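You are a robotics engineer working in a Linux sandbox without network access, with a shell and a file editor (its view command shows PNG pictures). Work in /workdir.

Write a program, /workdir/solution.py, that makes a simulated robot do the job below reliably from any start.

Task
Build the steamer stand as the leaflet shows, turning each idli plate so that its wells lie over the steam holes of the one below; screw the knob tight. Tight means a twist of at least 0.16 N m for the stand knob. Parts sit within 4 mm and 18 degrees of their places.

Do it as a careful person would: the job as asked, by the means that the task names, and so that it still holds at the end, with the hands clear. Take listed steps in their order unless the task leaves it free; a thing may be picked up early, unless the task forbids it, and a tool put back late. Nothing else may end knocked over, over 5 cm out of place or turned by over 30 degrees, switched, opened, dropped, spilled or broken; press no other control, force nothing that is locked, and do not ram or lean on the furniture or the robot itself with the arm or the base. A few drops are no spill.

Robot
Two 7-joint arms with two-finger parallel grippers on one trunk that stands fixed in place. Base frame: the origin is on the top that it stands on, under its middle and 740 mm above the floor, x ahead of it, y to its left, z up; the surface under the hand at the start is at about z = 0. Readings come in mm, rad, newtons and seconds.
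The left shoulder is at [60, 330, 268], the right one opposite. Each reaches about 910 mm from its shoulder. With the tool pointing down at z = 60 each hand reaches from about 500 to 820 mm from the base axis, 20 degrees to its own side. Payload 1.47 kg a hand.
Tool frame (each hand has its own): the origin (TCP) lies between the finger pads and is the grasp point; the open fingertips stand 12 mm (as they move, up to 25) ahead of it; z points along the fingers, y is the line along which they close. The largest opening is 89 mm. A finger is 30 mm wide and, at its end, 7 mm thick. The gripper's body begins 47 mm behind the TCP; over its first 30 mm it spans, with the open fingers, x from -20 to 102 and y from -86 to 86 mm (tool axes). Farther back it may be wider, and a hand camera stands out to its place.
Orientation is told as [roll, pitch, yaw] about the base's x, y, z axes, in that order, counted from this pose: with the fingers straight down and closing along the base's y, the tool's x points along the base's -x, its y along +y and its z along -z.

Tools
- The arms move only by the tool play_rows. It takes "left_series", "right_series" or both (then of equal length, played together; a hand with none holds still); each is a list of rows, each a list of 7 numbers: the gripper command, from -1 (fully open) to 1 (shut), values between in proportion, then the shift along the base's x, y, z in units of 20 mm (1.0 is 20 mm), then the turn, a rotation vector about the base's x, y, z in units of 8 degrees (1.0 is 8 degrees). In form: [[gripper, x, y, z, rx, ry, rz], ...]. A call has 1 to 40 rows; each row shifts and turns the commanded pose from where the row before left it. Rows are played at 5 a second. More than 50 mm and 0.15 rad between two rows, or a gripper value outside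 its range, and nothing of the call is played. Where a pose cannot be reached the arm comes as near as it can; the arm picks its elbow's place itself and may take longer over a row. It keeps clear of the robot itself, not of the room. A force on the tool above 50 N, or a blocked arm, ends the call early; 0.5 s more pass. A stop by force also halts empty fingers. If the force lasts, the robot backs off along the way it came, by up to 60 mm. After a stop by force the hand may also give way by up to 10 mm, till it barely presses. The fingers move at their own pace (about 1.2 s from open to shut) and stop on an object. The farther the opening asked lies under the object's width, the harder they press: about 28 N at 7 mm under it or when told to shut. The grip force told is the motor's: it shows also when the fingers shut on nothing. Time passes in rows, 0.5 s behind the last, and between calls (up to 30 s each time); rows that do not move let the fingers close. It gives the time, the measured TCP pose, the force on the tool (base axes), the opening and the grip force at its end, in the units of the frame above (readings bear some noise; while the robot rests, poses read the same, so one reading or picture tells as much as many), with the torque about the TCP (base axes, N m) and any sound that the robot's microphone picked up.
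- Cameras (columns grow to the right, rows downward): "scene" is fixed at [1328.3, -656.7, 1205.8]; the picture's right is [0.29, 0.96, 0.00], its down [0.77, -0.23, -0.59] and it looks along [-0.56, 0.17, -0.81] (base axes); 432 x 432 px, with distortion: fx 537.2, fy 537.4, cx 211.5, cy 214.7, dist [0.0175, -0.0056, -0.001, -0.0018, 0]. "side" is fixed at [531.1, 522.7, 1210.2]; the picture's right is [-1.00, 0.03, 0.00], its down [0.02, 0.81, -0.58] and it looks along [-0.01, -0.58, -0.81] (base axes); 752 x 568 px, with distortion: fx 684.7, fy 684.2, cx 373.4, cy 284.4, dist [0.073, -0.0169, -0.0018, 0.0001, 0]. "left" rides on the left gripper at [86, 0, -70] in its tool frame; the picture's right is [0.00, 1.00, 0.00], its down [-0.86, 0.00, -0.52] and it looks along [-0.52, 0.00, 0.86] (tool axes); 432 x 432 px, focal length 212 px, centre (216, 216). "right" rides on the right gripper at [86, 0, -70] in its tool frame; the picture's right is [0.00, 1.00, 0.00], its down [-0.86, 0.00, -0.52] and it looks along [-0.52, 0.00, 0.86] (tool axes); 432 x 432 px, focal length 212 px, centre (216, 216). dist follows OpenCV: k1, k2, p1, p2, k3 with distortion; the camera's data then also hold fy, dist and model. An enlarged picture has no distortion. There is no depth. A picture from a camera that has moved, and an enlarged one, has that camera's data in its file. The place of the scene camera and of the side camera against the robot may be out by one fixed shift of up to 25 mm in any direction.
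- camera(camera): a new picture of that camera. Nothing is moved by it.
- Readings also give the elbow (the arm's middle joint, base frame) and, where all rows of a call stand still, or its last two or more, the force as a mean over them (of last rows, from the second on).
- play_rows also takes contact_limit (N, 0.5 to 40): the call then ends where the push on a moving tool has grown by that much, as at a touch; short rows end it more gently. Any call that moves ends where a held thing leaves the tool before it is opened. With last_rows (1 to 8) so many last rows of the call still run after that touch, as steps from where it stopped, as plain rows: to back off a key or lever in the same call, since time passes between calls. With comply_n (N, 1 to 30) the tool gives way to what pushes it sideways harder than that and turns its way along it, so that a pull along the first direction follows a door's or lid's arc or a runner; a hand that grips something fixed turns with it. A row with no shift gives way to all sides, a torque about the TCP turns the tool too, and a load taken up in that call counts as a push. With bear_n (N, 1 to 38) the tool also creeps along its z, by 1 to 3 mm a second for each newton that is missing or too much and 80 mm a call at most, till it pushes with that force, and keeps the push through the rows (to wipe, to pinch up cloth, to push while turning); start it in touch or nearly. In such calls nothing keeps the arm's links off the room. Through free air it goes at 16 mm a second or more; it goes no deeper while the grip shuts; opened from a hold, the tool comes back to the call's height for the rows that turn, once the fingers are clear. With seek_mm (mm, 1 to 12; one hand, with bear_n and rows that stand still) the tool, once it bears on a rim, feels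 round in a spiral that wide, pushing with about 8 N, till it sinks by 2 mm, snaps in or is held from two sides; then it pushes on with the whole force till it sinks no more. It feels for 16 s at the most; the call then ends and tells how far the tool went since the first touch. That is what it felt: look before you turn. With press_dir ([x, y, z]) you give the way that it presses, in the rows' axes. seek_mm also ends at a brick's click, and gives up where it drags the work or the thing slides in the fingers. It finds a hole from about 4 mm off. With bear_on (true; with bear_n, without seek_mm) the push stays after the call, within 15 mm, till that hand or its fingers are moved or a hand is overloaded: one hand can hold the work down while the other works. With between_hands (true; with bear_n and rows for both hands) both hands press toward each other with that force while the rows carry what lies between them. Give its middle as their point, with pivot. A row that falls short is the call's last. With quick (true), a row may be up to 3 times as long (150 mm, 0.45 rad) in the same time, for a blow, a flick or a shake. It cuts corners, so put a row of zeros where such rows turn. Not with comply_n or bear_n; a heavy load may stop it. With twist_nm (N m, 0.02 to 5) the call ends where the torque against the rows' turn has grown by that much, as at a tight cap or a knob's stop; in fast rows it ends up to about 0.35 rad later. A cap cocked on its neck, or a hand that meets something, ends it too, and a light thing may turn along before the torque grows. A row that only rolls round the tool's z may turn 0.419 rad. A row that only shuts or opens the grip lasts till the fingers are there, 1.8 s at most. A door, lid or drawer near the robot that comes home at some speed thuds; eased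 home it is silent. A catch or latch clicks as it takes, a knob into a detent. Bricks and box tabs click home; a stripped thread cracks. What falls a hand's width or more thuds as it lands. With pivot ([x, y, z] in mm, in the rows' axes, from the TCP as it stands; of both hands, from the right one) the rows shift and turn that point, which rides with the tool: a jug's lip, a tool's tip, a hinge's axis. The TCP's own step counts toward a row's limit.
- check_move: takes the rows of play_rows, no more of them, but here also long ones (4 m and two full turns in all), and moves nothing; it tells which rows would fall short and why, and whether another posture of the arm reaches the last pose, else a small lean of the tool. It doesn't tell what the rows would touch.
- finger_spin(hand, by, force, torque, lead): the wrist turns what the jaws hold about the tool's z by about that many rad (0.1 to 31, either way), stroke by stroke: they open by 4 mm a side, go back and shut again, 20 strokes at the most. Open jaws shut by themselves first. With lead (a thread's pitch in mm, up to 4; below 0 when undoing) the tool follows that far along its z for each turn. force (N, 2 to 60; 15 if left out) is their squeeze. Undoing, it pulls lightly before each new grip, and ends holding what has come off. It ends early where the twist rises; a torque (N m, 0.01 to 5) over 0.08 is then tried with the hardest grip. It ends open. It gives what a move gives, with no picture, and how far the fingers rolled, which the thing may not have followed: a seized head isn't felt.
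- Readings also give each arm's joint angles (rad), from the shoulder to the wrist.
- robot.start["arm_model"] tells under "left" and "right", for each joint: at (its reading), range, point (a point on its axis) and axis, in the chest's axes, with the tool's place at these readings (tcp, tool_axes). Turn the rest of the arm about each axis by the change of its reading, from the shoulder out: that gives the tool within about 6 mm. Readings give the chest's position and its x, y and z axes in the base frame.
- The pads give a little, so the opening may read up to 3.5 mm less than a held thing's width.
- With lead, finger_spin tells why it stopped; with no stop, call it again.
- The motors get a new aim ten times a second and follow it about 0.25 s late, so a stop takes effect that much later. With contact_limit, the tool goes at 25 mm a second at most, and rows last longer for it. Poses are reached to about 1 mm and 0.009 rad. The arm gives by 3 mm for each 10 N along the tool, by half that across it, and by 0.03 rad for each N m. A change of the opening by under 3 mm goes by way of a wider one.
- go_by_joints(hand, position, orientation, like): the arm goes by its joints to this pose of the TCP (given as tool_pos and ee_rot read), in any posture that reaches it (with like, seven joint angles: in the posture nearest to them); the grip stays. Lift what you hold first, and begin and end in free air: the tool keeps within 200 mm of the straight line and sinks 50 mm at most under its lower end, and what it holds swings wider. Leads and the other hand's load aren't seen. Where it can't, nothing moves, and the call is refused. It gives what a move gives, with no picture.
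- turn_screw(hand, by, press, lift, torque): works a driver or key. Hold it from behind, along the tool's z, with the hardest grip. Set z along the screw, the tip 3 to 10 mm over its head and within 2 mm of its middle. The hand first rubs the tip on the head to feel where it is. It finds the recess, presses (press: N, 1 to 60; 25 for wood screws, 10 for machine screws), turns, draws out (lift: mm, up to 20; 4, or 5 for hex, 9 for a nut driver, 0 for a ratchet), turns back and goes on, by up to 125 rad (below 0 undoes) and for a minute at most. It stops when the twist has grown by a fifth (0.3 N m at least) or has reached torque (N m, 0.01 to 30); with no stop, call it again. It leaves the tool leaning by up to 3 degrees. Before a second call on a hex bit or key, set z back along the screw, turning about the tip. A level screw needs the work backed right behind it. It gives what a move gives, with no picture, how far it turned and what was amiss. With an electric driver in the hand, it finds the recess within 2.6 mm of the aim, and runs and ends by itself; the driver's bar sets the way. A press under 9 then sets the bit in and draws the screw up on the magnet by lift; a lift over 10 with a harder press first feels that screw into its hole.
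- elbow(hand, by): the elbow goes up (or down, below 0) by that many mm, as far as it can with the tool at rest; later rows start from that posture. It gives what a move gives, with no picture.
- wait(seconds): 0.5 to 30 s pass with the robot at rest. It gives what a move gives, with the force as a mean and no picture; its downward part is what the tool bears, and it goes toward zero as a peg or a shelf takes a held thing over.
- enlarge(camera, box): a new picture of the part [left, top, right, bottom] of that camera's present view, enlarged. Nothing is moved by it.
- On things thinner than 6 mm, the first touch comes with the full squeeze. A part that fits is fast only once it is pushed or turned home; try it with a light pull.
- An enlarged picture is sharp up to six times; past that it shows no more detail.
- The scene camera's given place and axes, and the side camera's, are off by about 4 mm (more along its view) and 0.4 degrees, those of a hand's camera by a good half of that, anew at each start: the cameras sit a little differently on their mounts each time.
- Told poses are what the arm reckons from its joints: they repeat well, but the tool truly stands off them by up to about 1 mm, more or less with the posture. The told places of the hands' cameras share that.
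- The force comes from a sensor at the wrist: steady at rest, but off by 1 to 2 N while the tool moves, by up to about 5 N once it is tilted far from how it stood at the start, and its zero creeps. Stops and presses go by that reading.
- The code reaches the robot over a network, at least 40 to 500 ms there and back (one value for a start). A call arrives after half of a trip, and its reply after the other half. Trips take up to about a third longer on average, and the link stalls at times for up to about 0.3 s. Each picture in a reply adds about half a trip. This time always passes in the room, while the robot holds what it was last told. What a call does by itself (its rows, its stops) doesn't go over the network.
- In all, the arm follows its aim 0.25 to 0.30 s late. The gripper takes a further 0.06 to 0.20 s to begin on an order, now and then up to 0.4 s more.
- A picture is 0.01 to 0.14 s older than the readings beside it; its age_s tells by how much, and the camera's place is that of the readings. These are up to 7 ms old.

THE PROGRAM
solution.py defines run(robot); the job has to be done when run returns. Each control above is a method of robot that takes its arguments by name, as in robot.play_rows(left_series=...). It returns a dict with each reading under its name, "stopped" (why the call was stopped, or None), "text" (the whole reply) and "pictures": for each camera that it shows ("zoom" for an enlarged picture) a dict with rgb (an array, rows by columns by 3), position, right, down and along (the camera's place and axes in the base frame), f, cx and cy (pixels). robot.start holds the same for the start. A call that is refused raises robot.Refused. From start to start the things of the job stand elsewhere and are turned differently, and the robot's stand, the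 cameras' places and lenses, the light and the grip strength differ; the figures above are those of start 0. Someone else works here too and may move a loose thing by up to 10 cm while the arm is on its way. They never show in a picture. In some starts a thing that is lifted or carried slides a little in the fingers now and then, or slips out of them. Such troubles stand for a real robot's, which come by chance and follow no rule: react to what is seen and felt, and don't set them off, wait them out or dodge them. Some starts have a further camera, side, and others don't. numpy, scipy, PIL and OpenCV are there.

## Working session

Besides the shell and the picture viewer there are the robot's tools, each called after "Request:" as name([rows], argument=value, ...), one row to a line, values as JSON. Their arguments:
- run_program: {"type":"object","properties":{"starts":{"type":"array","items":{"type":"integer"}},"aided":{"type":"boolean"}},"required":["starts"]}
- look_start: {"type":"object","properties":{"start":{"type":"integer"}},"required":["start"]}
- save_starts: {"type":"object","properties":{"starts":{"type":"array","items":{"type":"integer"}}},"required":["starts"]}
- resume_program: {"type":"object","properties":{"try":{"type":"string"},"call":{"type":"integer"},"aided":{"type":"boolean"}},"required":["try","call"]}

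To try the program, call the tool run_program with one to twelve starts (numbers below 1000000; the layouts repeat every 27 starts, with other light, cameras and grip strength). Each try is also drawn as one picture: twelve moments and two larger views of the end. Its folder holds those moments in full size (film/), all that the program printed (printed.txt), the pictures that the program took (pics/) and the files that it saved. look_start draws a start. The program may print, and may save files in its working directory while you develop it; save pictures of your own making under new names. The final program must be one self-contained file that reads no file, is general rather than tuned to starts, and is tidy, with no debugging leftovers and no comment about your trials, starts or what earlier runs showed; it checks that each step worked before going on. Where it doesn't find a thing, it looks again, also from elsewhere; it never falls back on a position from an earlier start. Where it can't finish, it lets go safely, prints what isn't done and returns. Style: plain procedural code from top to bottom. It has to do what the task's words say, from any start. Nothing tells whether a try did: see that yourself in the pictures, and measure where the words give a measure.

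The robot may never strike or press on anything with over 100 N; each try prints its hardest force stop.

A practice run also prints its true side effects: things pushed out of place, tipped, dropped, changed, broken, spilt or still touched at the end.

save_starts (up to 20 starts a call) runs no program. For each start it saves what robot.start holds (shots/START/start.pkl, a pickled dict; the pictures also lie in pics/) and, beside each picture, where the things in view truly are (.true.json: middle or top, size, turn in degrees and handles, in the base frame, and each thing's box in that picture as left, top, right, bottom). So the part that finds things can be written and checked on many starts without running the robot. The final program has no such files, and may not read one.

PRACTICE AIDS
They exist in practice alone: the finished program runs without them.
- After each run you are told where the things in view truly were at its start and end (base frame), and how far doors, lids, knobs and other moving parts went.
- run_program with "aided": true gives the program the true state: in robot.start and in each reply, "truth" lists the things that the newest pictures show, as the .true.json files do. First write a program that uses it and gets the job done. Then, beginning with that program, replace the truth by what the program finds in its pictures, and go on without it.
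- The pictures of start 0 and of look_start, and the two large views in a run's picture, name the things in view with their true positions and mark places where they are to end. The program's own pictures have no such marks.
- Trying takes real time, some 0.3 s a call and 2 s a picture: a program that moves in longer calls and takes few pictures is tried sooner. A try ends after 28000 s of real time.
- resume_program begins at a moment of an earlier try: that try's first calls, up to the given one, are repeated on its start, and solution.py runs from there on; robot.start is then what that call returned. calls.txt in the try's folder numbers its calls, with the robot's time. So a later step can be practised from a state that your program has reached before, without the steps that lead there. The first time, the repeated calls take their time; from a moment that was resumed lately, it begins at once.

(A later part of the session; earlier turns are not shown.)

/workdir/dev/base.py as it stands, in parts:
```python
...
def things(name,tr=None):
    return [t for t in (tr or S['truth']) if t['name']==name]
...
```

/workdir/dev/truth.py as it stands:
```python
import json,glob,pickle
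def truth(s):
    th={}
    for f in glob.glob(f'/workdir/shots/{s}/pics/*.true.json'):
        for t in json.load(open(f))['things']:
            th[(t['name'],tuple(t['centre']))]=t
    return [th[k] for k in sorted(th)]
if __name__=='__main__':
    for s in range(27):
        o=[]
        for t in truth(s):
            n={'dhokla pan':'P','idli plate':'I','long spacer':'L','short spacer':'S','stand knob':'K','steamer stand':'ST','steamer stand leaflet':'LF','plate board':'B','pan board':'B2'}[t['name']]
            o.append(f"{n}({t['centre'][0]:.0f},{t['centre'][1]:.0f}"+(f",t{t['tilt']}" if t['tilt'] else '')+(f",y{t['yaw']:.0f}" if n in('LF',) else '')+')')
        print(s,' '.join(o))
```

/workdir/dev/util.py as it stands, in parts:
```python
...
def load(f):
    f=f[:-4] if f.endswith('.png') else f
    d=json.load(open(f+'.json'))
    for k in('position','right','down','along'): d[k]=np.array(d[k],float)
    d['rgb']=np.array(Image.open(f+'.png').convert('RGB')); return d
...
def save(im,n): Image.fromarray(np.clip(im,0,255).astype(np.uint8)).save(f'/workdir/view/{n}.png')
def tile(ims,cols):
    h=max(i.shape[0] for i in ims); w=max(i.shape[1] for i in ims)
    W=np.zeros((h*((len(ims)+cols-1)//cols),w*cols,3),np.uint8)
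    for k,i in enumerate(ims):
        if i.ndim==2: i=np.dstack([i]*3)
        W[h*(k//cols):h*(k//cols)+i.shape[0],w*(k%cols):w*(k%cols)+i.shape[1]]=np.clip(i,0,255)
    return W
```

View /workdir/start0/pics/000_side.png

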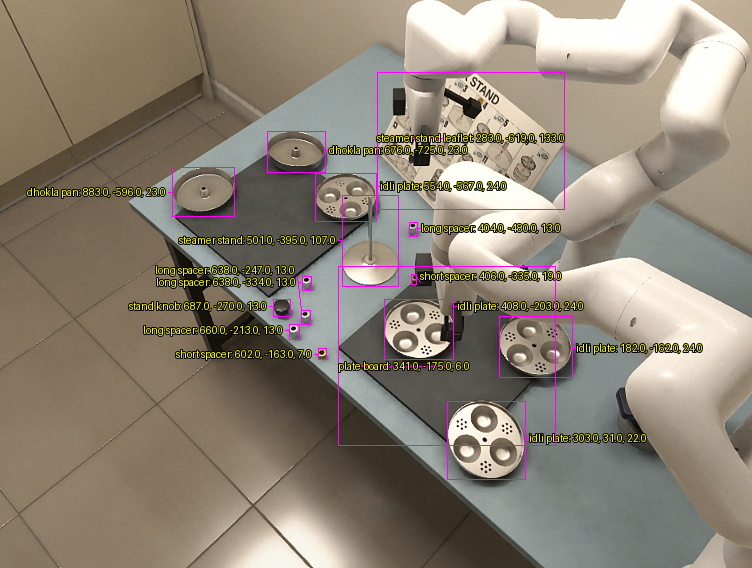

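```bash
cd /workdir/dev && cat > v8.py <<'E'
import pickle,sys,numpy as np
from util import *
S=[27,29,30,33,34,35,12,13,19,21]
ims=[]
for s in S[:4]:
    LOG,st=pickle.load(open(f'../runs/008_start{s}/log.pkl','rb'))
    ims+= [p['rgb'] for k,p,e in LOG if k=='tile']
    print(s,[(k,p['f']) for k,p,e in LOG if k in('tile','wide')][:2], sum(k=='near' for k,p,e in LOG))
save(tile(ims,3),'a')
print(st.keys()); print(st['pictures']['scene'].keys()); print(st['arm_model']['right']); print(st['text'])
E
python v8.py; python truth.py
```

```text
27 [('wide', 212.3), ('tile', 327.5)] 23
29 [('wide', 212.3), ('tile', 327.5)] 22
30 [('wide', 212.3), ('tile', 327.5)] 23
33 [('wide', 212.3), ('tile', 327.5)] 19
dict_keys(['stopped', 'text', 'clock', 'left_tool_pos', 'left_ee_rot', 'left_force', 'left_ft_torque', 'left_opening', 'left_grasp_force', 'left_joint angles', 'left_elbow', 'right_tool_pos', 'right_ee_rot', 'right_force', 'right_ft_torque', 'right_opening', 'right_grasp_force', 'right_joint angles', 'right_elbow', 'chest position', 'chest axes', 'truth', 'pictures', 'arm_model'])
dict_keys(['position', 'right', 'down', 'along', 'f', 'cx', 'cy', 'fy', 'dist', 'model', 'age_s', 'rgb'])
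{'at': [-0.99536, -0.69098, 0.36303, 2.38447, 0.233, 1.4214, 2.39721], 'range': [[-3.05433, 3.05433], [-2.02458, 2.05949], [-3.05433, 3.05433], [-0.05236, 3.15905], [-3.05433, 3.05433], [-1.65806, 3.10669], [-3.05433, 3.05433]], 'point': [[60.0, -330.0, 0.0], [60.0, -330.0, 0.0], [-41.6, -173.3, 225.8], [-5.4, -194.9, 257.1], [263.6, -419.4, 280.0], [263.6, -419.4, 280.0], [319.4, -470.8, 182.8]], 'axis': [[0.0, 0.0, 1.0], [0.8389, 0.5442, 0.0], [-0.3468, 0.5347, 0.7706], [0.6353, 0.7383, -0.2263], [0.726, -0.671, -0.1509], [0.679, 0.7342, 0.002], [-0.0002, 0.0029, -1.0]], 'slides': [False, False, False, False, False, False, False], 'tcp': [319.4, -470.3, 33.0], 'tool_axes': [[-1.0, 0.0019, 0.0002], [0.0019, 1.0, 0.0029], [-0.0002, 0.0029, -1.0]]}
clock: 0.0
left_tool_pos: [462.5, -11.3, 292.2]
left_ee_rot: [0.0, 0.0, 0.0]
left_force: [0.0, 0.0, 0.0]
left_ft_torque: [0.0, 0.0, 0.0]
left_opening: 88.8
left_grasp_force: 0.1
left_joint angles: [0.492, 0.171, 0.232, 1.653, -0.04, 1.321, -2.409]
left_elbow: [142.8, 272.0, 548.1]
right_tool_pos: [319.7, -470.3, 301.0]
right_ee_rot: [0.004, 0.0, -0.002]
right_force: [0.0, 0.0, 0.0]
right_ft_torque: [0.0, 0.0, 0.0]
right_opening: 88.8
right_grasp_force: 0.1
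right_joint angles: [-0.995, -0.691, 0.363, 2.384, 0.234, 1.421, 2.396]
right_elbow: [-5.1, -195.2, 525.0]
chest position: [0.0, 0.0, 267.9]
chest axes: [[1.0, 0.0002, 0.0], [-0.0002, 1.0, 0.0], [0.0, 0.0, 1.0]]
0 P(676,-725,t10) P(883,-596) I(182,-162) I(303,31,t11) I(408,-203) I(554,-567) L(404,-480) L(638,-334) L(638,-247) L(660,-213) B(341,-175) S(406,-335) S(602,-163) K(687,-270) ST(501,-395) LF(283,-619,y123)
1 P(685,-741) P(844,-521) I(169,-170) I(274,16,t11) I(327,-291) I(570,-532) L(435,-481) L(445,-36) L(619,-218) L(734,-417) B(343,-159) S(435,-213) S(727,-340) K(425,-422) ST(520,-357) LF(308,-636,y127)
2 P(723,-652) P(871,-468) I(143,-112,t12) I(267,23) I(361,-180) I(627,-443) L(433,-351) L(562,-32,t90) L(586,-127) L(734,-390) B(343,-88) S(239,-228) S(626,-172) K(471,-411) ST(535,-268) LF(282,-540,y143)
3 P(780,-700) P(869,-524) I(135,-178,t12) I(313,-7) I(328,-276) I(586,-548) L(415,-435) L(617,-286) L(669,-215) L(676,-415) B(333,-156) S(565,-111) S(801,-342) K(456,-176) ST(537,-359) LF(305,-635,y135)
4 P(701,-657) P(824,-451) I(223,-88) I(332,-239) I(343,32) I(590,-478) L(425,-354) L(553,-151,t90) L(641,-342) L(641,-281,t90) B(343,-88) S(497,-397) S(527,-81) K(429,-89) ST(520,-286) LF(301,-530,y134)
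5 P(714,-706) P(843,-555) I(136,-171,t11) I(293,-9) I(364,-229) I(588,-533) L(442,-460) L(509,-51,t90) L(547,-214) L(735,-412) B(328,-142) S(371,-89) S(618,-295) K(638,-411) ST(485,-334) LF(343,-657,y131)
6 P(664,-727,t9) P(880,-544) I(183,-149) I(278,17,t11) I(391,-302) I(560,-525) L(221,-275) L(468,-380) L(682,-305,t90) L(826,-379) B(331,-164) S(518,-131) S(728,-570) K(378,-447) ST(610,-264) LF(282,-567,y132)
7 P(729,-734) P(863,-591) I(223,-159) I(343,-279) I(368,-18) I(585,-543) L(610,-338) L(612,-230) L(627,-310) L(712,-466) B(343,-159) S(694,-248) S(773,-400) K(561,-201,t90) ST(455,-425) LF(259,-580,y131)
8 P(651,-677) P(842,-570,t10) I(185,-124) I(302,-247) I(308,-7) I(551,-510) L(450,-274) L(494,-222) L(636,-278,t90) L(738,-305) B(305,-127) S(458,-97) S(595,-194) K(607,-372) ST(403,-416) LF(304,-624,y131)
9 P(739,-663) P(890,-514) I(159,-53) I(263,-196) I(375,50) I(600,-502) L(525,-81) L(552,-192) L(621,-163) L(697,-168) B(314,-78) S(649,-250) S(759,-399) K(740,-219) ST(488,-297) LF(323,-556,y139)
10 P(727,-625) P(863,-444) I(227,-86) I(347,-233) I(387,33) I(568,-486) L(525,14,t90) L(533,-100) L(582,-159) L(643,-167) B(348,-86) S(490,-120) S(731,-260) K(489,-396) ST(550,-265) LF(335,-566,y143)
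11 P(691,-678,t9) P(876,-436) I(142,-104) I(343,-209) I(394,26) I(598,-463) L(411,-395) L(512,-13) L(582,-66) L(650,-346) B(343,-88) S(653,-260) S(697,-359) K(587,-143) ST(514,-307) LF(301,-563,y142)
12 P(722,-684) P(873,-545) I(133,-174) I(317,27) I(336,-278) I(607,-519) L(417,-415) L(507,-198) L(671,-210) L(689,-429) B(324,-157) S(653,-288) S(787,-347,t90) K(383,-123) ST(516,-373) LF(296,-610,y133)
13 P(706,-743,t10) P(891,-521) I(223,-159) I(311,18,t12) I(316,-305) I(602,-531) L(591,-304) L(605,-185) L(627,-392) L(702,-441) B(343,-159) S(424,-390) S(666,-225) K(712,-312) ST(520,-357) LF(305,-626,y147)
14 P(700,-677) P(898,-533,t9) I(110,-128) I(281,-284) I(328,19) I(567,-498) L(383,-432) L(525,-255) L(612,-313) L(693,-328) B(291,-118) S(559,-170) S(615,-259) K(646,-197) ST(472,-335) LF(345,-630,y135)
15 P(707,-704) P(814,-550) I(108,-149,t12) I(257,-20) I(281,-248) I(605,-457) L(407,-105) L(536,-95) L(595,-203) L(648,-190) B(308,-124) S(388,-353) S(651,-306) K(462,-93) ST(507,-293) LF(281,-521,y135)
16 P(739,-709) P(880,-519) I(150,-198,t11) I(328,-20) I(343,-279) I(598,-534) L(296,-140) L(475,-116) L(588,-227) L(677,-417) B(343,-159) S(724,-287) S(776,-344) K(445,-455) ST(551,-327) LF(346,-599,y131)
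17 P(723,-720) P(858,-508) I(232,-153) I(347,-277) I(351,42,t12) I(601,-540) L(467,-444) L(646,-346) L(650,-413) L(656,-198) B(352,-157) S(491,-69) S(658,-286) K(566,-252) ST(528,-371) LF(292,-607,y151)
18 P(760,-633) P(911,-436) I(293,-88) I(414,-209) I(456,45) I(664,-463) L(484,-320) L(587,-167) L(684,-249) L(739,-385) B(414,-88) S(640,-189) S(736,-187) K(592,-74) ST(593,-302) LF(382,-544,y130)
19 P(765,-605) P(880,-442) I(152,-147,t12) I(348,-224) I(398,46) I(583,-481) L(441,-423) L(473,-47) L(720,-318) L(749,-405) B(352,-83) S(634,-112) S(763,-256,t90) K(589,-210) ST(487,-337) LF(303,-545,y128)
20 P(656,-715) P(862,-633,t9) I(176,-209) I(287,28,t12) I(334,-304) I(571,-547) L(478,-476) L(690,-237) L(748,-298) L(807,-356) B(326,-153) S(591,-213) S(650,-382) K(399,-212) ST(512,-363) LF(271,-598,y135)
21 P(833,-576,t10) P(931,-402) I(255,-49) I(378,-167) I(512,-11) I(607,-449) L(629,-194) L(646,-86) L(694,-183) L(753,-426) B(376,-47) S(622,-140) S(687,-137) K(704,-270) ST(555,-251) LF(361,-524,y142)
22 P(731,-678) P(890,-553,t8) I(190,-125) I(312,-243) I(320,32) I(559,-528) L(374,-361) L(647,-228) L(675,-282) L(752,-451) B2(685,-506) B(310,-123) S(612,-347) S(717,-337) K(455,-68) ST(511,-313)
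23 P(774,-693) P(865,-528) I(229,-122) I(378,-284) I(407,35) I(632,-549) L(434,-89) L(548,-49) L(578,-170) L(773,-247) B(378,-124) S(563,-267) S(788,-322) K(699,-271) ST(537,-374) LF(356,-574,y133)
24 P(739,-730) P(863,-506) I(223,-159) I(343,-279) I(349,-10) I(591,-525) L(507,-221) L(629,-322) L(650,-296) L(668,-392) B(343,-159) S(588,-197) S(617,-220) K(450,-503) ST(513,-375) LF(324,-651,y153)
25 P(718,-570) P(897,-479) I(153,-103) I(338,-215) I(387,35) I(660,-393) L(439,-82) L(468,-153) L(627,-145) L(795,-376) B(344,-95) S(718,-189) S(812,-288) K(479,-383) ST(549,-272) LF(291,-524,y141)
26 P(722,-683) P(891,-553) I(223,-159) I(343,-279) I(344,-13) I(614,-526) L(399,-155) L(465,-510) L(634,-195) L(671,-225) B(343,-159) S(513,-155) S(687,-257) K(518,-70) ST(505,-390) LF(285,-569,y141)
```

View /workdir/view/a.png

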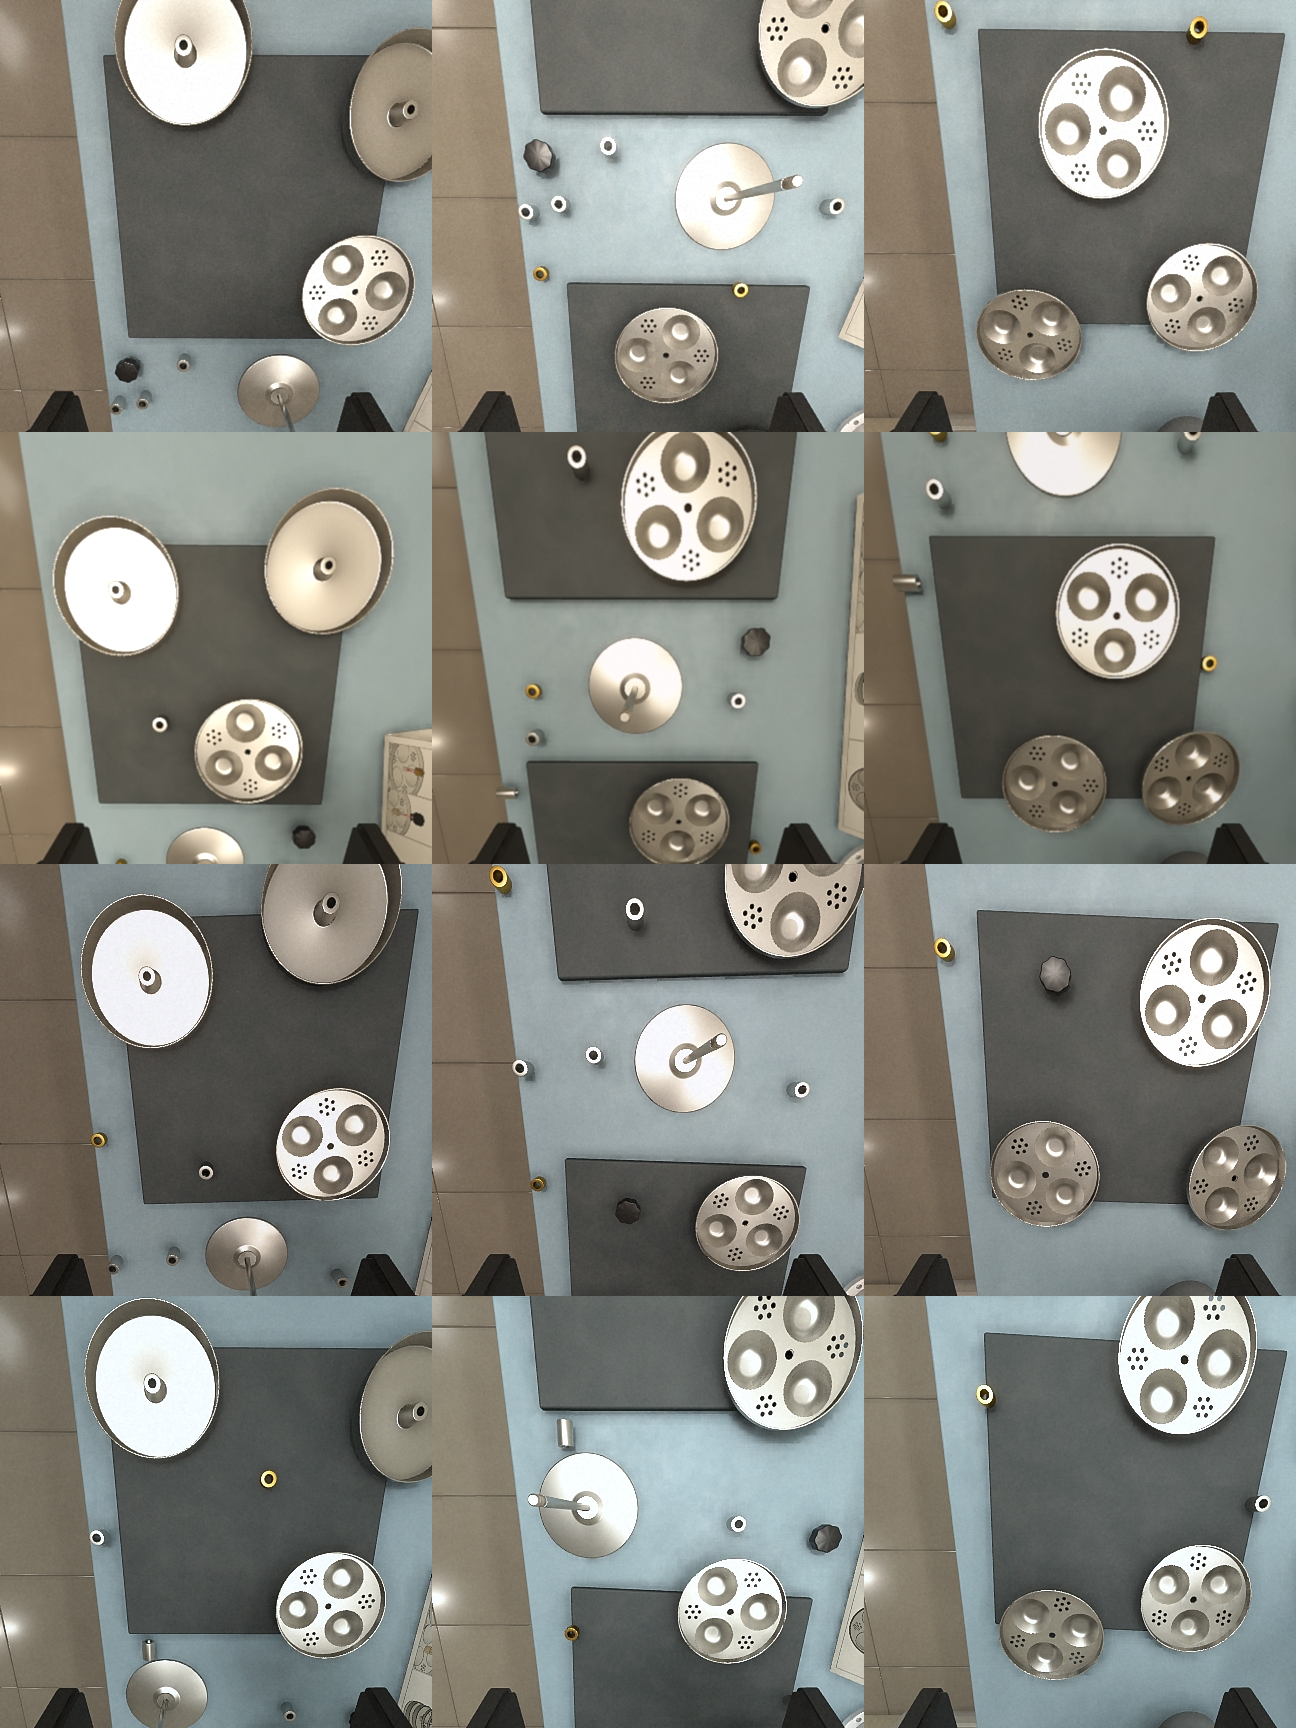

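```bash
cd /workdir/dev && cat > v8.py <<'E'
import pickle,sys,numpy as np,cv2
from util import *
S=[27,29,30,33,34,35,12,13,19,21]
ims=[];sm=[]
for s in S:
    LOG,st=pickle.load(open(f'../runs/008_start{s}/log.pkl','rb'))
    if s in (34,13): ims+= [p['rgb'] for k,p,e in LOG if k=='wide']
    if s in (29,34,12,21):
        sm+=[p['rgb'][136:296,136:296] for k,p,e in LOG if k=='near' and e['size'][0]<50]
save(tile(ims,3),'a'); save(tile(sm,8),'b')
E
python v8.py
```

```text
(no output)
```

View /workdir/view/a.png

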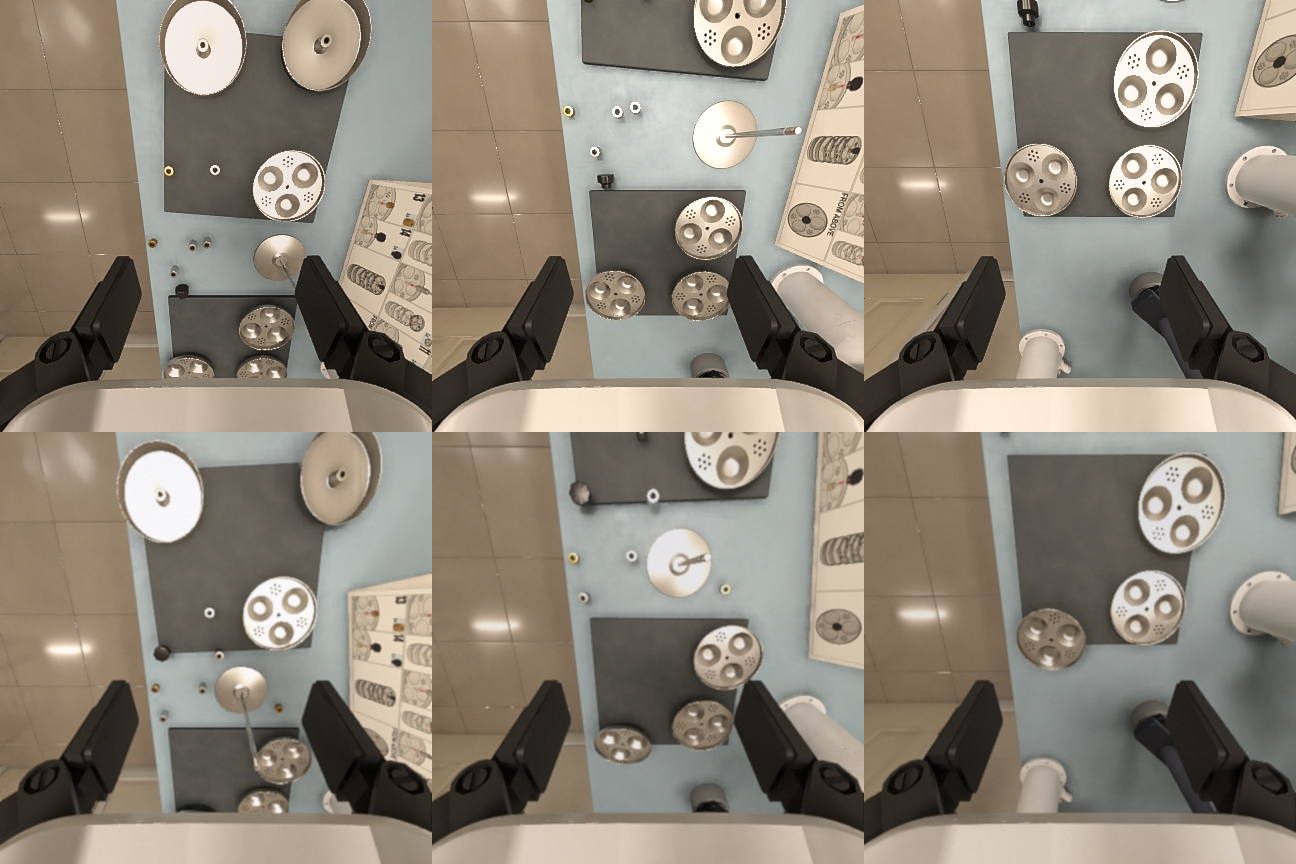

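View /workdir/view/b.png

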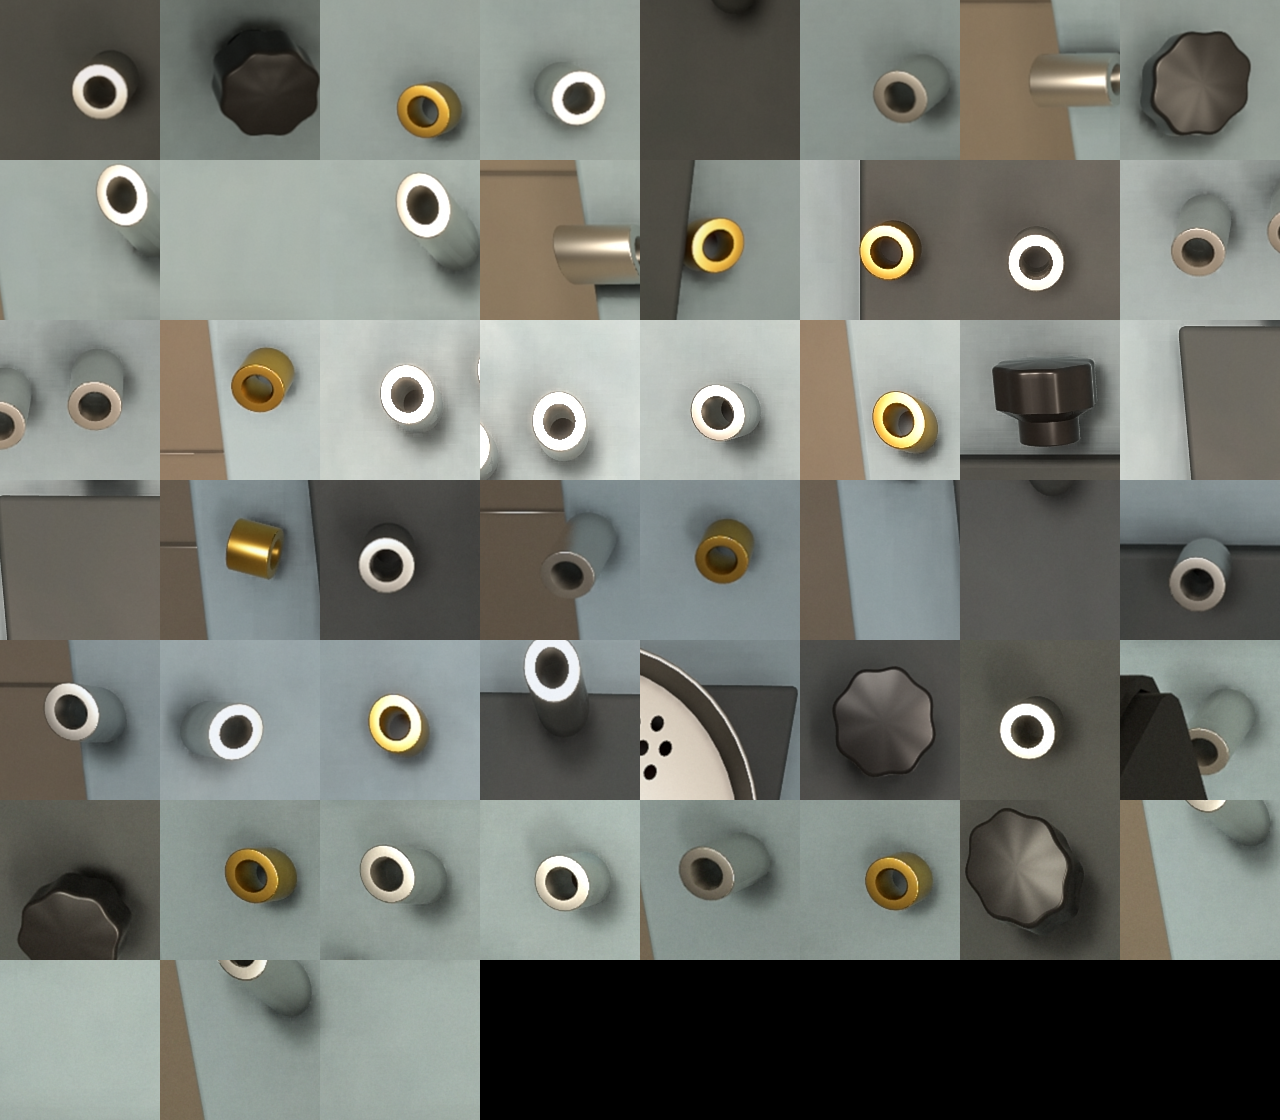

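```bash
cd /workdir/dev && cat > p0.py <<'E'
"""Builds the steamer stand with the right arm, guided by its hand camera.

Lengths are in mm. A pose is a pair of a position and a rotation matrix in the base frame.
A thing is a dict with its kind and its pose ("pos", "rot"). The origin of a part is the lower
mouth of its hole, and its z runs up along that hole.
"""
import cv2
import numpy as np
from scipy.ndimage import map_coordinates, maximum_filter
from scipy.spatial.transform import Rotation

X, Y, Z = np.eye(3)


# ---------------------------------------------------------------- geometry

def unit(vectors):
    return vectors / np.maximum(np.linalg.norm(vectors, axis=-1, keepdims=True), 1e-9)


def turned(rotvec):
    return Rotation.from_rotvec(rotvec).as_matrix()


def about(axis, degrees):
    return turned(axis * np.radians(degrees))


def rotvec_of(rot):
    return Rotation.from_matrix(rot).as_rotvec()


def swing(source, target):
    """The shortest turn from one direction to another, as a rotation vector."""
    normal = np.cross(source, target)
    return unit(normal) * np.arctan2(np.linalg.norm(normal), source @ target)


def heading(vector):
    return np.degrees(np.arctan2(vector[1], vector[0]))


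def wrapped(degrees, period=360):
    return (degrees + period / 2) % period - period / 2


def apart(a, b):
    """The distance between two points, seen from above."""
    return np.linalg.norm((a - b)[..., :2], axis=-1)


def circle(radius, z, count, x=0.0, y=0.0, lobes=0.0):
    angles = np.arange(count) * 2 * np.pi / count
    radii = radius + lobes * np.cos(8 * angles)
    return np.column_stack([x + radii * np.cos(angles), y + radii * np.sin(angles), np.full(count, float(z))])


def polyline(corners, step):
    corners = np.array(corners, float)
    return np.vstack([np.linspace(a, b, int(np.linalg.norm(b - a) / step), endpoint=False)
                      for a, b in zip(corners, corners[1:])])


def thing_at(kind, pos, rot=np.eye(3)):
    return {"kind": kind, "pos": np.array(pos, float), "rot": rot}

E
cat > p1.py <<'E'

# ---------------------------------------------------------------- what the things look like

def edge(points, face=1, outer=False):
    """Rows of point, tangent, wall normal and face side for a closed edge.

    The edge shows where its face (1 up, -1 down) or, for an outer edge, its wall faces the camera.
    """
    tangents = unit(np.roll(points, -1, 0) - np.roll(points, 1, 0))
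    return np.column_stack([points, tangents, np.cross(tangents, Z) * outer, np.full(len(points), face)])


def spacer_edges(length):
    return [edge(circle(8.9, length, 32), 1, True), edge(circle(5.5, length, 24)),
            edge(circle(8.9, 0, 32), -1, True), edge(circle(5.5, 0, 24), -1)]


def idli_edges():
    edges = [edge(circle(4.45, 1, 24))]
    for angle in (0, 120, 240):
        edges.append(edge(circle(25.3, 1, 36, x=38) @ about(Z, angle).T))
        for x, y, _ in [(48.3, 0, 0), *circle(8.5, 0, 6, x=48.3)]:
            edges.append(edge(circle(2.3, 1, 6, x, y) @ about(Z, angle + 60).T))
    return edges


BOARD_HALF, BOARD_TOP = 162.5, 12.0
BOARD_RIM = polyline([(x * BOARD_HALF, y * BOARD_HALF, BOARD_TOP)
                      for x, y in ((1, 1), (-1, 1), (-1, -1), (1, -1), (1, 1))], 5)
ROD_TOP = 214.0
EDGES = {kind: np.vstack(edges) for kind, edges in {
    "board": [edge(BOARD_RIM)],
    "leaflet": [edge(polyline([(-25, -210, 50), (0, -210, 2), (0, 210, 2), (-25, 210, 50)], 5))[1:-1]],
    "rim": [edge(circle(68, 21, 90))],
    "stand": [edge(circle(62, 2, 60)), edge(circle(13, 12, 16))],
    "tip": [edge(circle(3.1, ROD_TOP, 24), 1, True)],
    "pan": [edge(circle(68.6, 21.5, 90)), edge(circle(67, 21.5, 60)),
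            edge(circle(8.3, 22, 24)), edge(circle(4.5, 22, 24))],
    "idli": idli_edges(),
    "long": spacer_edges(26),
    "short": spacer_edges(14),
    "knob": [edge(circle(15.8, 25.5, 64, lobes=0.65), 1, True), edge(circle(15.8, 11, 32, lobes=0.65), -1, True),
             edge(circle(9, 0, 16), -1, True)],
}.items()}
# Round walls, whose outline depends on the viewpoint: radius, lower end, upper end, points a side.
WALLS = {"stand": [(4, 25, 205, 20)], "tip": [(4, 165, 195, 10)], "long": [(9, 2, 24, 12)],
         "short": [(9, 2, 12, 8)], "knob": [(16.2, 12, 24, 8), (9, 1, 7, 4)]}


def outline(thing, eye):
    """The points and tangents of the edges of a thing that show from the eye."""
    eye = (eye - thing["pos"]) @ thing["rot"]
    rows = EDGES[thing["kind"]]
    sight = unit(eye - rows[:, :3])
    rows = rows[(sight[:, 2] * rows[:, 9] > 0.1) | (np.sum(sight * rows[:, 6:9], 1) > 0.1)]
    points, tangents = [rows[:, :3]], [rows[:, 3:6]]
    across = unit(np.cross(Z, eye))
    for radius, low, high, count in WALLS.get(thing["kind"], []):
        for side in (radius, -radius):
            points.append(across * side + np.outer(np.linspace(low, high, count), Z))
            tangents.append(np.tile(Z, (count, 1)))
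    return np.vstack(points) @ thing["rot"].T + thing["pos"], np.vstack(tangents) @ thing["rot"].T


# ---------------------------------------------------------------- finding things in pictures

def project(view, points):
    local = (points - view["eye"]) @ view["axes"]
    return view["f"] * local[..., :2] / np.maximum(local[..., 2:], 1.0) + view["centre"]


def sight_line(view, pixel):
    return unit(view["axes"] @ np.append((pixel - view["centre"]) / view["f"], 1))


def point_at_height(view, pixel, z):
    ray = sight_line(view, pixel)
    return view["eye"] + ray * (z - view["eye"][2]) / ray[2]


def is_shown(view, pixels):
    return map_coordinates(view["clear"], np.atleast_2d(pixels).T[::-1], order=0) > 0


def drawn_outline(view, thing):
    """The outline's points that the view shows, with their pixels and the edge normals there."""
    points, tangents = outline(thing, view["eye"])
    pixels = project(view, points)
    along = unit(project(view, points + 0.1 * tangents) - pixels)
    shown = is_shown(view, pixels)
    return points[shown], pixels[shown], (along[:, ::-1] * [1, -1])[shown], len(points)


def from_above(view, half=420, scale=1.5):
    """The same view as a camera at that place would see it looking straight down."""
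    size = int(2 * half / scale)
    level = {"eye": view["eye"], "axes": np.diag([1.0, -1.0, -1.0]), "f": view["eye"][2] / scale,
             "centre": np.full(2, size / 2)}
    lens = [np.array([[v["f"], 0, v["centre"][0]], [0, v["f"], v["centre"][1]], [0, 0, 1]]) @ v["axes"].T
            for v in (level, view)]
    warp = lens[0] @ np.linalg.inv(lens[1])
    level["rgb"] = cv2.warpPerspective(view["rgb"], warp, (size, size), borderMode=cv2.BORDER_REPLICATE)
    level["clear"] = cv2.warpPerspective(view["clear"], warp, (size, size), flags=cv2.INTER_NEAREST)
    return level


def edge_field(view, tint=None):
    """Edge directions as complex numbers, near 1 in size on a clear edge.

    With a tint, they point to where that mix of colours grows. Without, their angle is doubled,
    so that it does not matter which side of an edge is the brighter.
    """
    smooth = cv2.GaussianBlur(view["rgb"], (0, 0), 1.5)
    slope = (cv2.Sobel(smooth, -1, 1, 0) + 1j * cv2.Sobel(smooth, -1, 0, 1)) / 8
    field, faint = (np.mean(slope ** 2, 2), 3.0) if tint is None else (slope @ np.float32(tint), 2.0)
    return field / (np.abs(field) + faint) * view["clear"]


def match_map(view, field, thing, reach, power=2):
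    """How well the thing's outline lies on edges, for each shift of up to reach pixels."""
    points, tangents = outline(thing, view["eye"])
    pixels = project(view, points)
    along = unit(project(view, points + 0.1 * tangents) - pixels)
    weights = ((along[:, 1] + 1j * along[:, 0]) ** power).astype(np.complex64)
    size = 2 * reach + 1
    total = np.zeros((size, size), np.float32)
    for (u, v), weight in zip(np.rint(pixels).astype(int) - reach, weights):
        patch = field[max(v, 0):max(v + size, 0), max(u, 0):max(u + size, 0)]
        top, left = max(-v, 0), max(-u, 0)
        total[top:top + patch.shape[0], left:left + patch.shape[1]] += (patch * weight).real
    return total / len(points)


def shifted(view, thing, shift):
    """The thing moved level, so that it shifts by so many pixels in the view."""
    middle = outline(thing, view["eye"])[0].mean(0)
    moved = point_at_height(view, project(view, middle) + shift, middle[2])
    return {**thing, "pos": thing["pos"] + moved - middle}


def peaks(scores, least, spacing):
    """The pixels of the local maxima of a map, best first."""
    rows, columns = np.nonzero((scores == maximum_filter(scores, spacing)) & (scores > least))
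    return np.column_stack([columns, rows])[np.argsort(-scores[rows, columns])]


def best_match(view, field, guesses, reach, power=2):
    """The guess that matches best, shifted by up to reach mm to where it does."""
    found = []
    for guess in guesses:
        depth = (outline(guess, view["eye"])[0].mean(0) - view["eye"]) @ view["axes"][:, 2]
        pixels = int(reach * view["f"] / depth)
        _, score, _, at = cv2.minMaxLoc(match_map(view, field, guess, pixels, power))
        found.append({**shifted(view, guess, np.array(at) - pixels), "score": score})
    return max(found, key=lambda thing: thing["score"])


def edge_offsets(view, pixels, normals, reach):
    """How far along each normal the nearest clear edge lies, and how clear it is (0 to 1)."""
    steps = np.arange(-reach - 1, reach + 1.1, 0.5)
    at = (pixels[:, None] + normals[:, None] * steps[:, None]).astype(np.float32)
    aside = (normals[:, None, ::-1] * [1, -1]).astype(np.float32)
    smooth = cv2.GaussianBlur(view["rgb"], (0, 0), 0.8)
    profile = np.mean([cv2.remap(smooth, at + aside * k, None, cv2.INTER_LINEAR, borderMode=cv2.BORDER_REPLICATE)
                       for k in (-1, 0, 1)], 0)
    slope = np.sqrt(np.mean((profile[:, 2:] - profile[:, :-2]) ** 2, 2))
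    before, here, after, steps = slope[:, :-2], slope[:, 1:-1], slope[:, 2:], steps[2:-2]
    merit = np.sqrt(here) * ((here >= before) & (here > after)) * np.exp(-(steps / reach) ** 2)
    best = np.arange(len(pixels)), merit.argmax(1)
    bend = np.minimum(before[best] - 2 * here[best] + after[best], -1e-6)
    offsets = steps[best[1]] + np.clip(0.25 * (before[best] - after[best]) / bend, -0.25, 0.25)
    return offsets, (merit[best] > 0) * here[best] ** 2 / (here[best] ** 2 + 6)


def fitted(views, guess, slack, axes=np.eye(3)):
    """The pose near the guess at which the thing's outline lies on the edges in all the views.

    slack tells how far off the guess may be along (mm) and about (degrees) the given axes.
    The result's score is the share of the outline that was found.
    """
    thing = dict(guess)
    slack = np.concatenate([slack[:3], np.radians(slack[3:])]) + 1e-6
    change = np.zeros(6)
    for reach in (8, 6, 4, 3, 2, 2):
        slopes, offsets, clarity, expected = [], [], [], 0
        for view in views:
            points, pixels, normals, count = drawn_outline(view, thing)
            expected += count
            if len(points):
                motions = [*axes.T, *(np.cross(axis, points - thing["pos"]) for axis in axes.T)]
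                slopes.append(np.column_stack([np.sum((project(view, points + 1e-3 * motion) - pixels) * normals, 1)
                                               for motion in motions]) * 1e3)
                found = edge_offsets(view, pixels, normals, reach)
                offsets.append(found[0])
                clarity.append(found[1])
        if not slopes:
            return {**guess, "score": 0.0}
        slopes, offsets, clarity = np.vstack(slopes), np.concatenate(offsets), np.concatenate(clarity)
        step = np.zeros(6)
        for _ in range(5):
            weights = 0.2 * clarity / (1 + ((offsets - slopes @ step) / (0.3 * reach)) ** 2) ** 2
            step = np.linalg.solve((slopes.T * weights) @ slopes + np.diag(slack ** -2),
                                   (slopes.T * weights) @ offsets - change / slack ** 2)
        change += step
        thing["pos"] = thing["pos"] + axes @ step[:3]
        thing["rot"] = turned(axes @ step[3:]) @ thing["rot"]
    on_edge = clarity * np.exp(-((offsets - slopes @ step) / 1.2) ** 2)
    thing["score"] = on_edge.sum() / max(len(on_edge), 0.4 * expected)
    return thing

E
cat > tv.py <<'E'
import pickle,sys,time
import numpy as np,cv2
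from util import save,tile
exec(open('p0.py').read()+open('p1.py').read())
np.set_printoptions(suppress=True,linewidth=200,precision=2)
S8=[27,29,30,33,34,35,12,13,19,21]
KN={'dhokla pan':'pan','idli plate':'idli','long spacer':'long','short spacer':'short','stand knob':'knob','steamer stand':'stand','steamer stand leaflet':'leaflet','plate board':'board','pan board':'board'}
def log8(s): return pickle.load(open(f'../runs/008_start{s}/log.pkl','rb'))
def mk(p):
    v=dict(eye=np.array(p['position'],float),axes=np.array([p['right'],p['down'],p['along']],float).T,f=p['f'],centre=np.array([p['cx'],p['cy']])-.5,rgb=p['rgb'].astype(np.float32))
    m=np.ones(p['rgb'].shape[:2],np.uint8)
    for poly in ([(0,340),(85,285),(110,243),(142,243),(145,325),(100,368),(330,368),(290,325),(292,243),(325,243),(350,285),(432,340),(432,432),(0,432)],):
        q=(np.array(poly)-216)/212.3*p['f']+[p['cx'],p['cy']]; cv2.fillPoly(m,[q.astype(np.int32)],0)
    v['clear']=m; return v
def draw(v,things,k=2,crop=None):
    im=cv2.resize(np.clip(v['rgb'],0,255).astype(np.uint8),None,fx=k,fy=k,interpolation=cv2.INTER_CUBIC)
    for t in things:
        px=drawn_outline(v,t)[1]
        for u,w in px: cv2.circle(im,(int(round((u+.5)*k-.5)),int(round((w+.5)*k-.5))),1,(255,0,0),-1)
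    if crop:
        c=((project(v,outline(things[0],v['eye'])[0]).mean(0)+.5)*k); im=cv2.getRectSubPix(im,(crop,crop),(float(int(c[0]))+.5,float(int(c[1]))+.5))
    return im
E
cat > t1.py <<'E'
from tv import *
ims=[]
for s in (27,13):
    LOG,st=log8(s)
    for k,p,e in LOG:
        if k=='near' and e['size'][0]>50:
            v=mk(p); kind=KN[e['name']]; c=np.array(e['centre'],float); t0=time.time()
            F=edge_field(v)
            r={}
            for kk,g in (('pan',[thing_at('pan',[c[0]+3,c[1]-2,12])]),('stand',[thing_at('stand',[c[0]+3,c[1]-2,0])]),('idli',[thing_at('idli',[c[0]+3,c[1]-2,25],about(Z,a)) for a in range(0,120,5)])):
                b=best_match(v,F,g,10); f=fitted([v],b,[5,5,3,8,8,8 if kk=='idli' else 0] if kk!='stand' else [5,5,2,0,0,0]); r[kk]=(b,f)
            b,f=r[kind]
            print(s,kind,{k:(round(b['score'],2),round(float(f['score']),2)) for k,(b,f) in r.items()},f['pos']-c,'tilt',round(np.degrees(np.arccos(min(1,f['rot'][2,2]))),1),e['tilt'],round(wrapped(heading(f['rot'][:,0])-e['yaw'],120),1),round(time.time()-t0,2))
            if s==27: ims.append(draw(v,[f],1))
save(tile(ims[:9],3),'a')
E
python t1.py
```

```text
27 stand {'pan': (0.26, 0.26), 'stand': (0.71, 0.67), 'idli': (0.13, 0.2)} [   3.38    0.23 -107.21] tilt 0.0 0 -10.0 0.12
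27 pan {'pan': (0.7, 0.76), 'stand': (0.32, 0.27), 'idli': (0.14, 0.2)} [-0.78  0.4  -8.34] tilt 0.6 0 -11.0 0.1
27 pan {'pan': (0.53, 0.38), 'stand': (0.38, 0.33), 'idli': (0.17, 0.26)} [ -0.27   0.33 -10.93] tilt 2.6 10 32.0 0.1
27 idli {'pan': (0.74, 0.46), 'stand': (0.25, 0.21), 'idli': (0.92, 0.91)} [2.57 1.25 3.34] tilt 0.3 0 -0.1 0.1
27 stand {'pan': (0.27, 0.22), 'stand': (0.7, 0.49), 'idli': (0.14, 0.19)} [   0.13    0.39 -107.26] tilt 0.0 0 -10.0 0.1
27 idli {'pan': (0.47, 0.48), 'stand': (0.25, 0.33), 'idli': (0.66, 0.9)} [-0.02  1.62  4.37] tilt 0.6 0 -0.3 0.09
27 idli {'pan': (0.72, 0.66), 'stand': (0.21, 0.23), 'idli': (0.82, 0.86)} [ 2.66 -1.33  3.47] tilt 0.3 0 0.3 0.11
27 idli {'pan': (0.75, 0.5), 'stand': (0.26, 0.23), 'idli': (0.92, 0.85)} [-0.3  -0.02  3.75] tilt 0.9 0 0.2 0.1
27 idli {'pan': (0.75, 0.48), 'stand': (0.23, 0.23), 'idli': (0.92, 0.9)} [2.2  0.93 3.54] tilt 0.7 0 -0.3 0.11
27 idli {'pan': (0.54, 0.44), 'stand': (0.31, 0.26), 'idli': (0.4, 0.35)} [-0.71  0.18  2.92] tilt 0.3 11 2.2 0.1
13 stand {'pan': (0.26, 0.18), 'stand': (0.71, 0.6), 'idli': (0.11, 0.12)} [   0.42   -5.61 -107.48] tilt 0.0 0 -15.0 0.11
13 pan {'pan': (0.82, 0.57), 'stand': (0.26, 0.16), 'idli': (0.13, 0.13)} [  2.53  -7.67 -10.39] tilt 1.6 0 -3.0 0.11
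13 pan {'pan': (0.47, 0.59), 'stand': (0.36, 0.27), 'idli': (0.12, 0.14)} [  2.87  -7.79 -10.59] tilt 7.7 10 -15.3 0.11
13 idli {'pan': (0.78, 0.48), 'stand': (0.28, 0.23), 'idli': (0.54, 0.74)} [ 3.17 -7.06  4.61] tilt 1.0 0 0.1 0.1
13 stand {'pan': (0.22, 0.16), 'stand': (0.89, 0.67), 'idli': (0.14, 0.17)} [   1.63   -7.19 -108.  ] tilt 0.0 0 -15.0 0.11
13 idli {'pan': (0.47, 0.42), 'stand': (0.21, 0.32), 'idli': (0.32, 0.46)} [ 3.45 -7.74  0.85] tilt 3.3 0 0.6 0.1
13 idli {'pan': (0.68, 0.42), 'stand': (0.22, 0.24), 'idli': (0.55, 0.71)} [ 2.69 -7.12  3.08] tilt 1.2 0 -0.0 0.11
13 idli {'pan': (0.76, 0.51), 'stand': (0.29, 0.18), 'idli': (0.46, 0.67)} [ 2.78 -6.99  4.37] tilt 1.7 0 -0.3 0.11
13 idli {'pan': (0.77, 0.49), 'stand': (0.23, 0.25), 'idli': (0.79, 0.71)} [ 2.59 -7.27  4.04] tilt 1.5 0 0.0 0.12
13 idli {'pan': (0.55, 0.35), 'stand': (0.27, 0.24), 'idli': (0.38, 0.31)} [ 2.97 -8.38  2.3 ] tilt 2.4 12 -0.1 0.11
```

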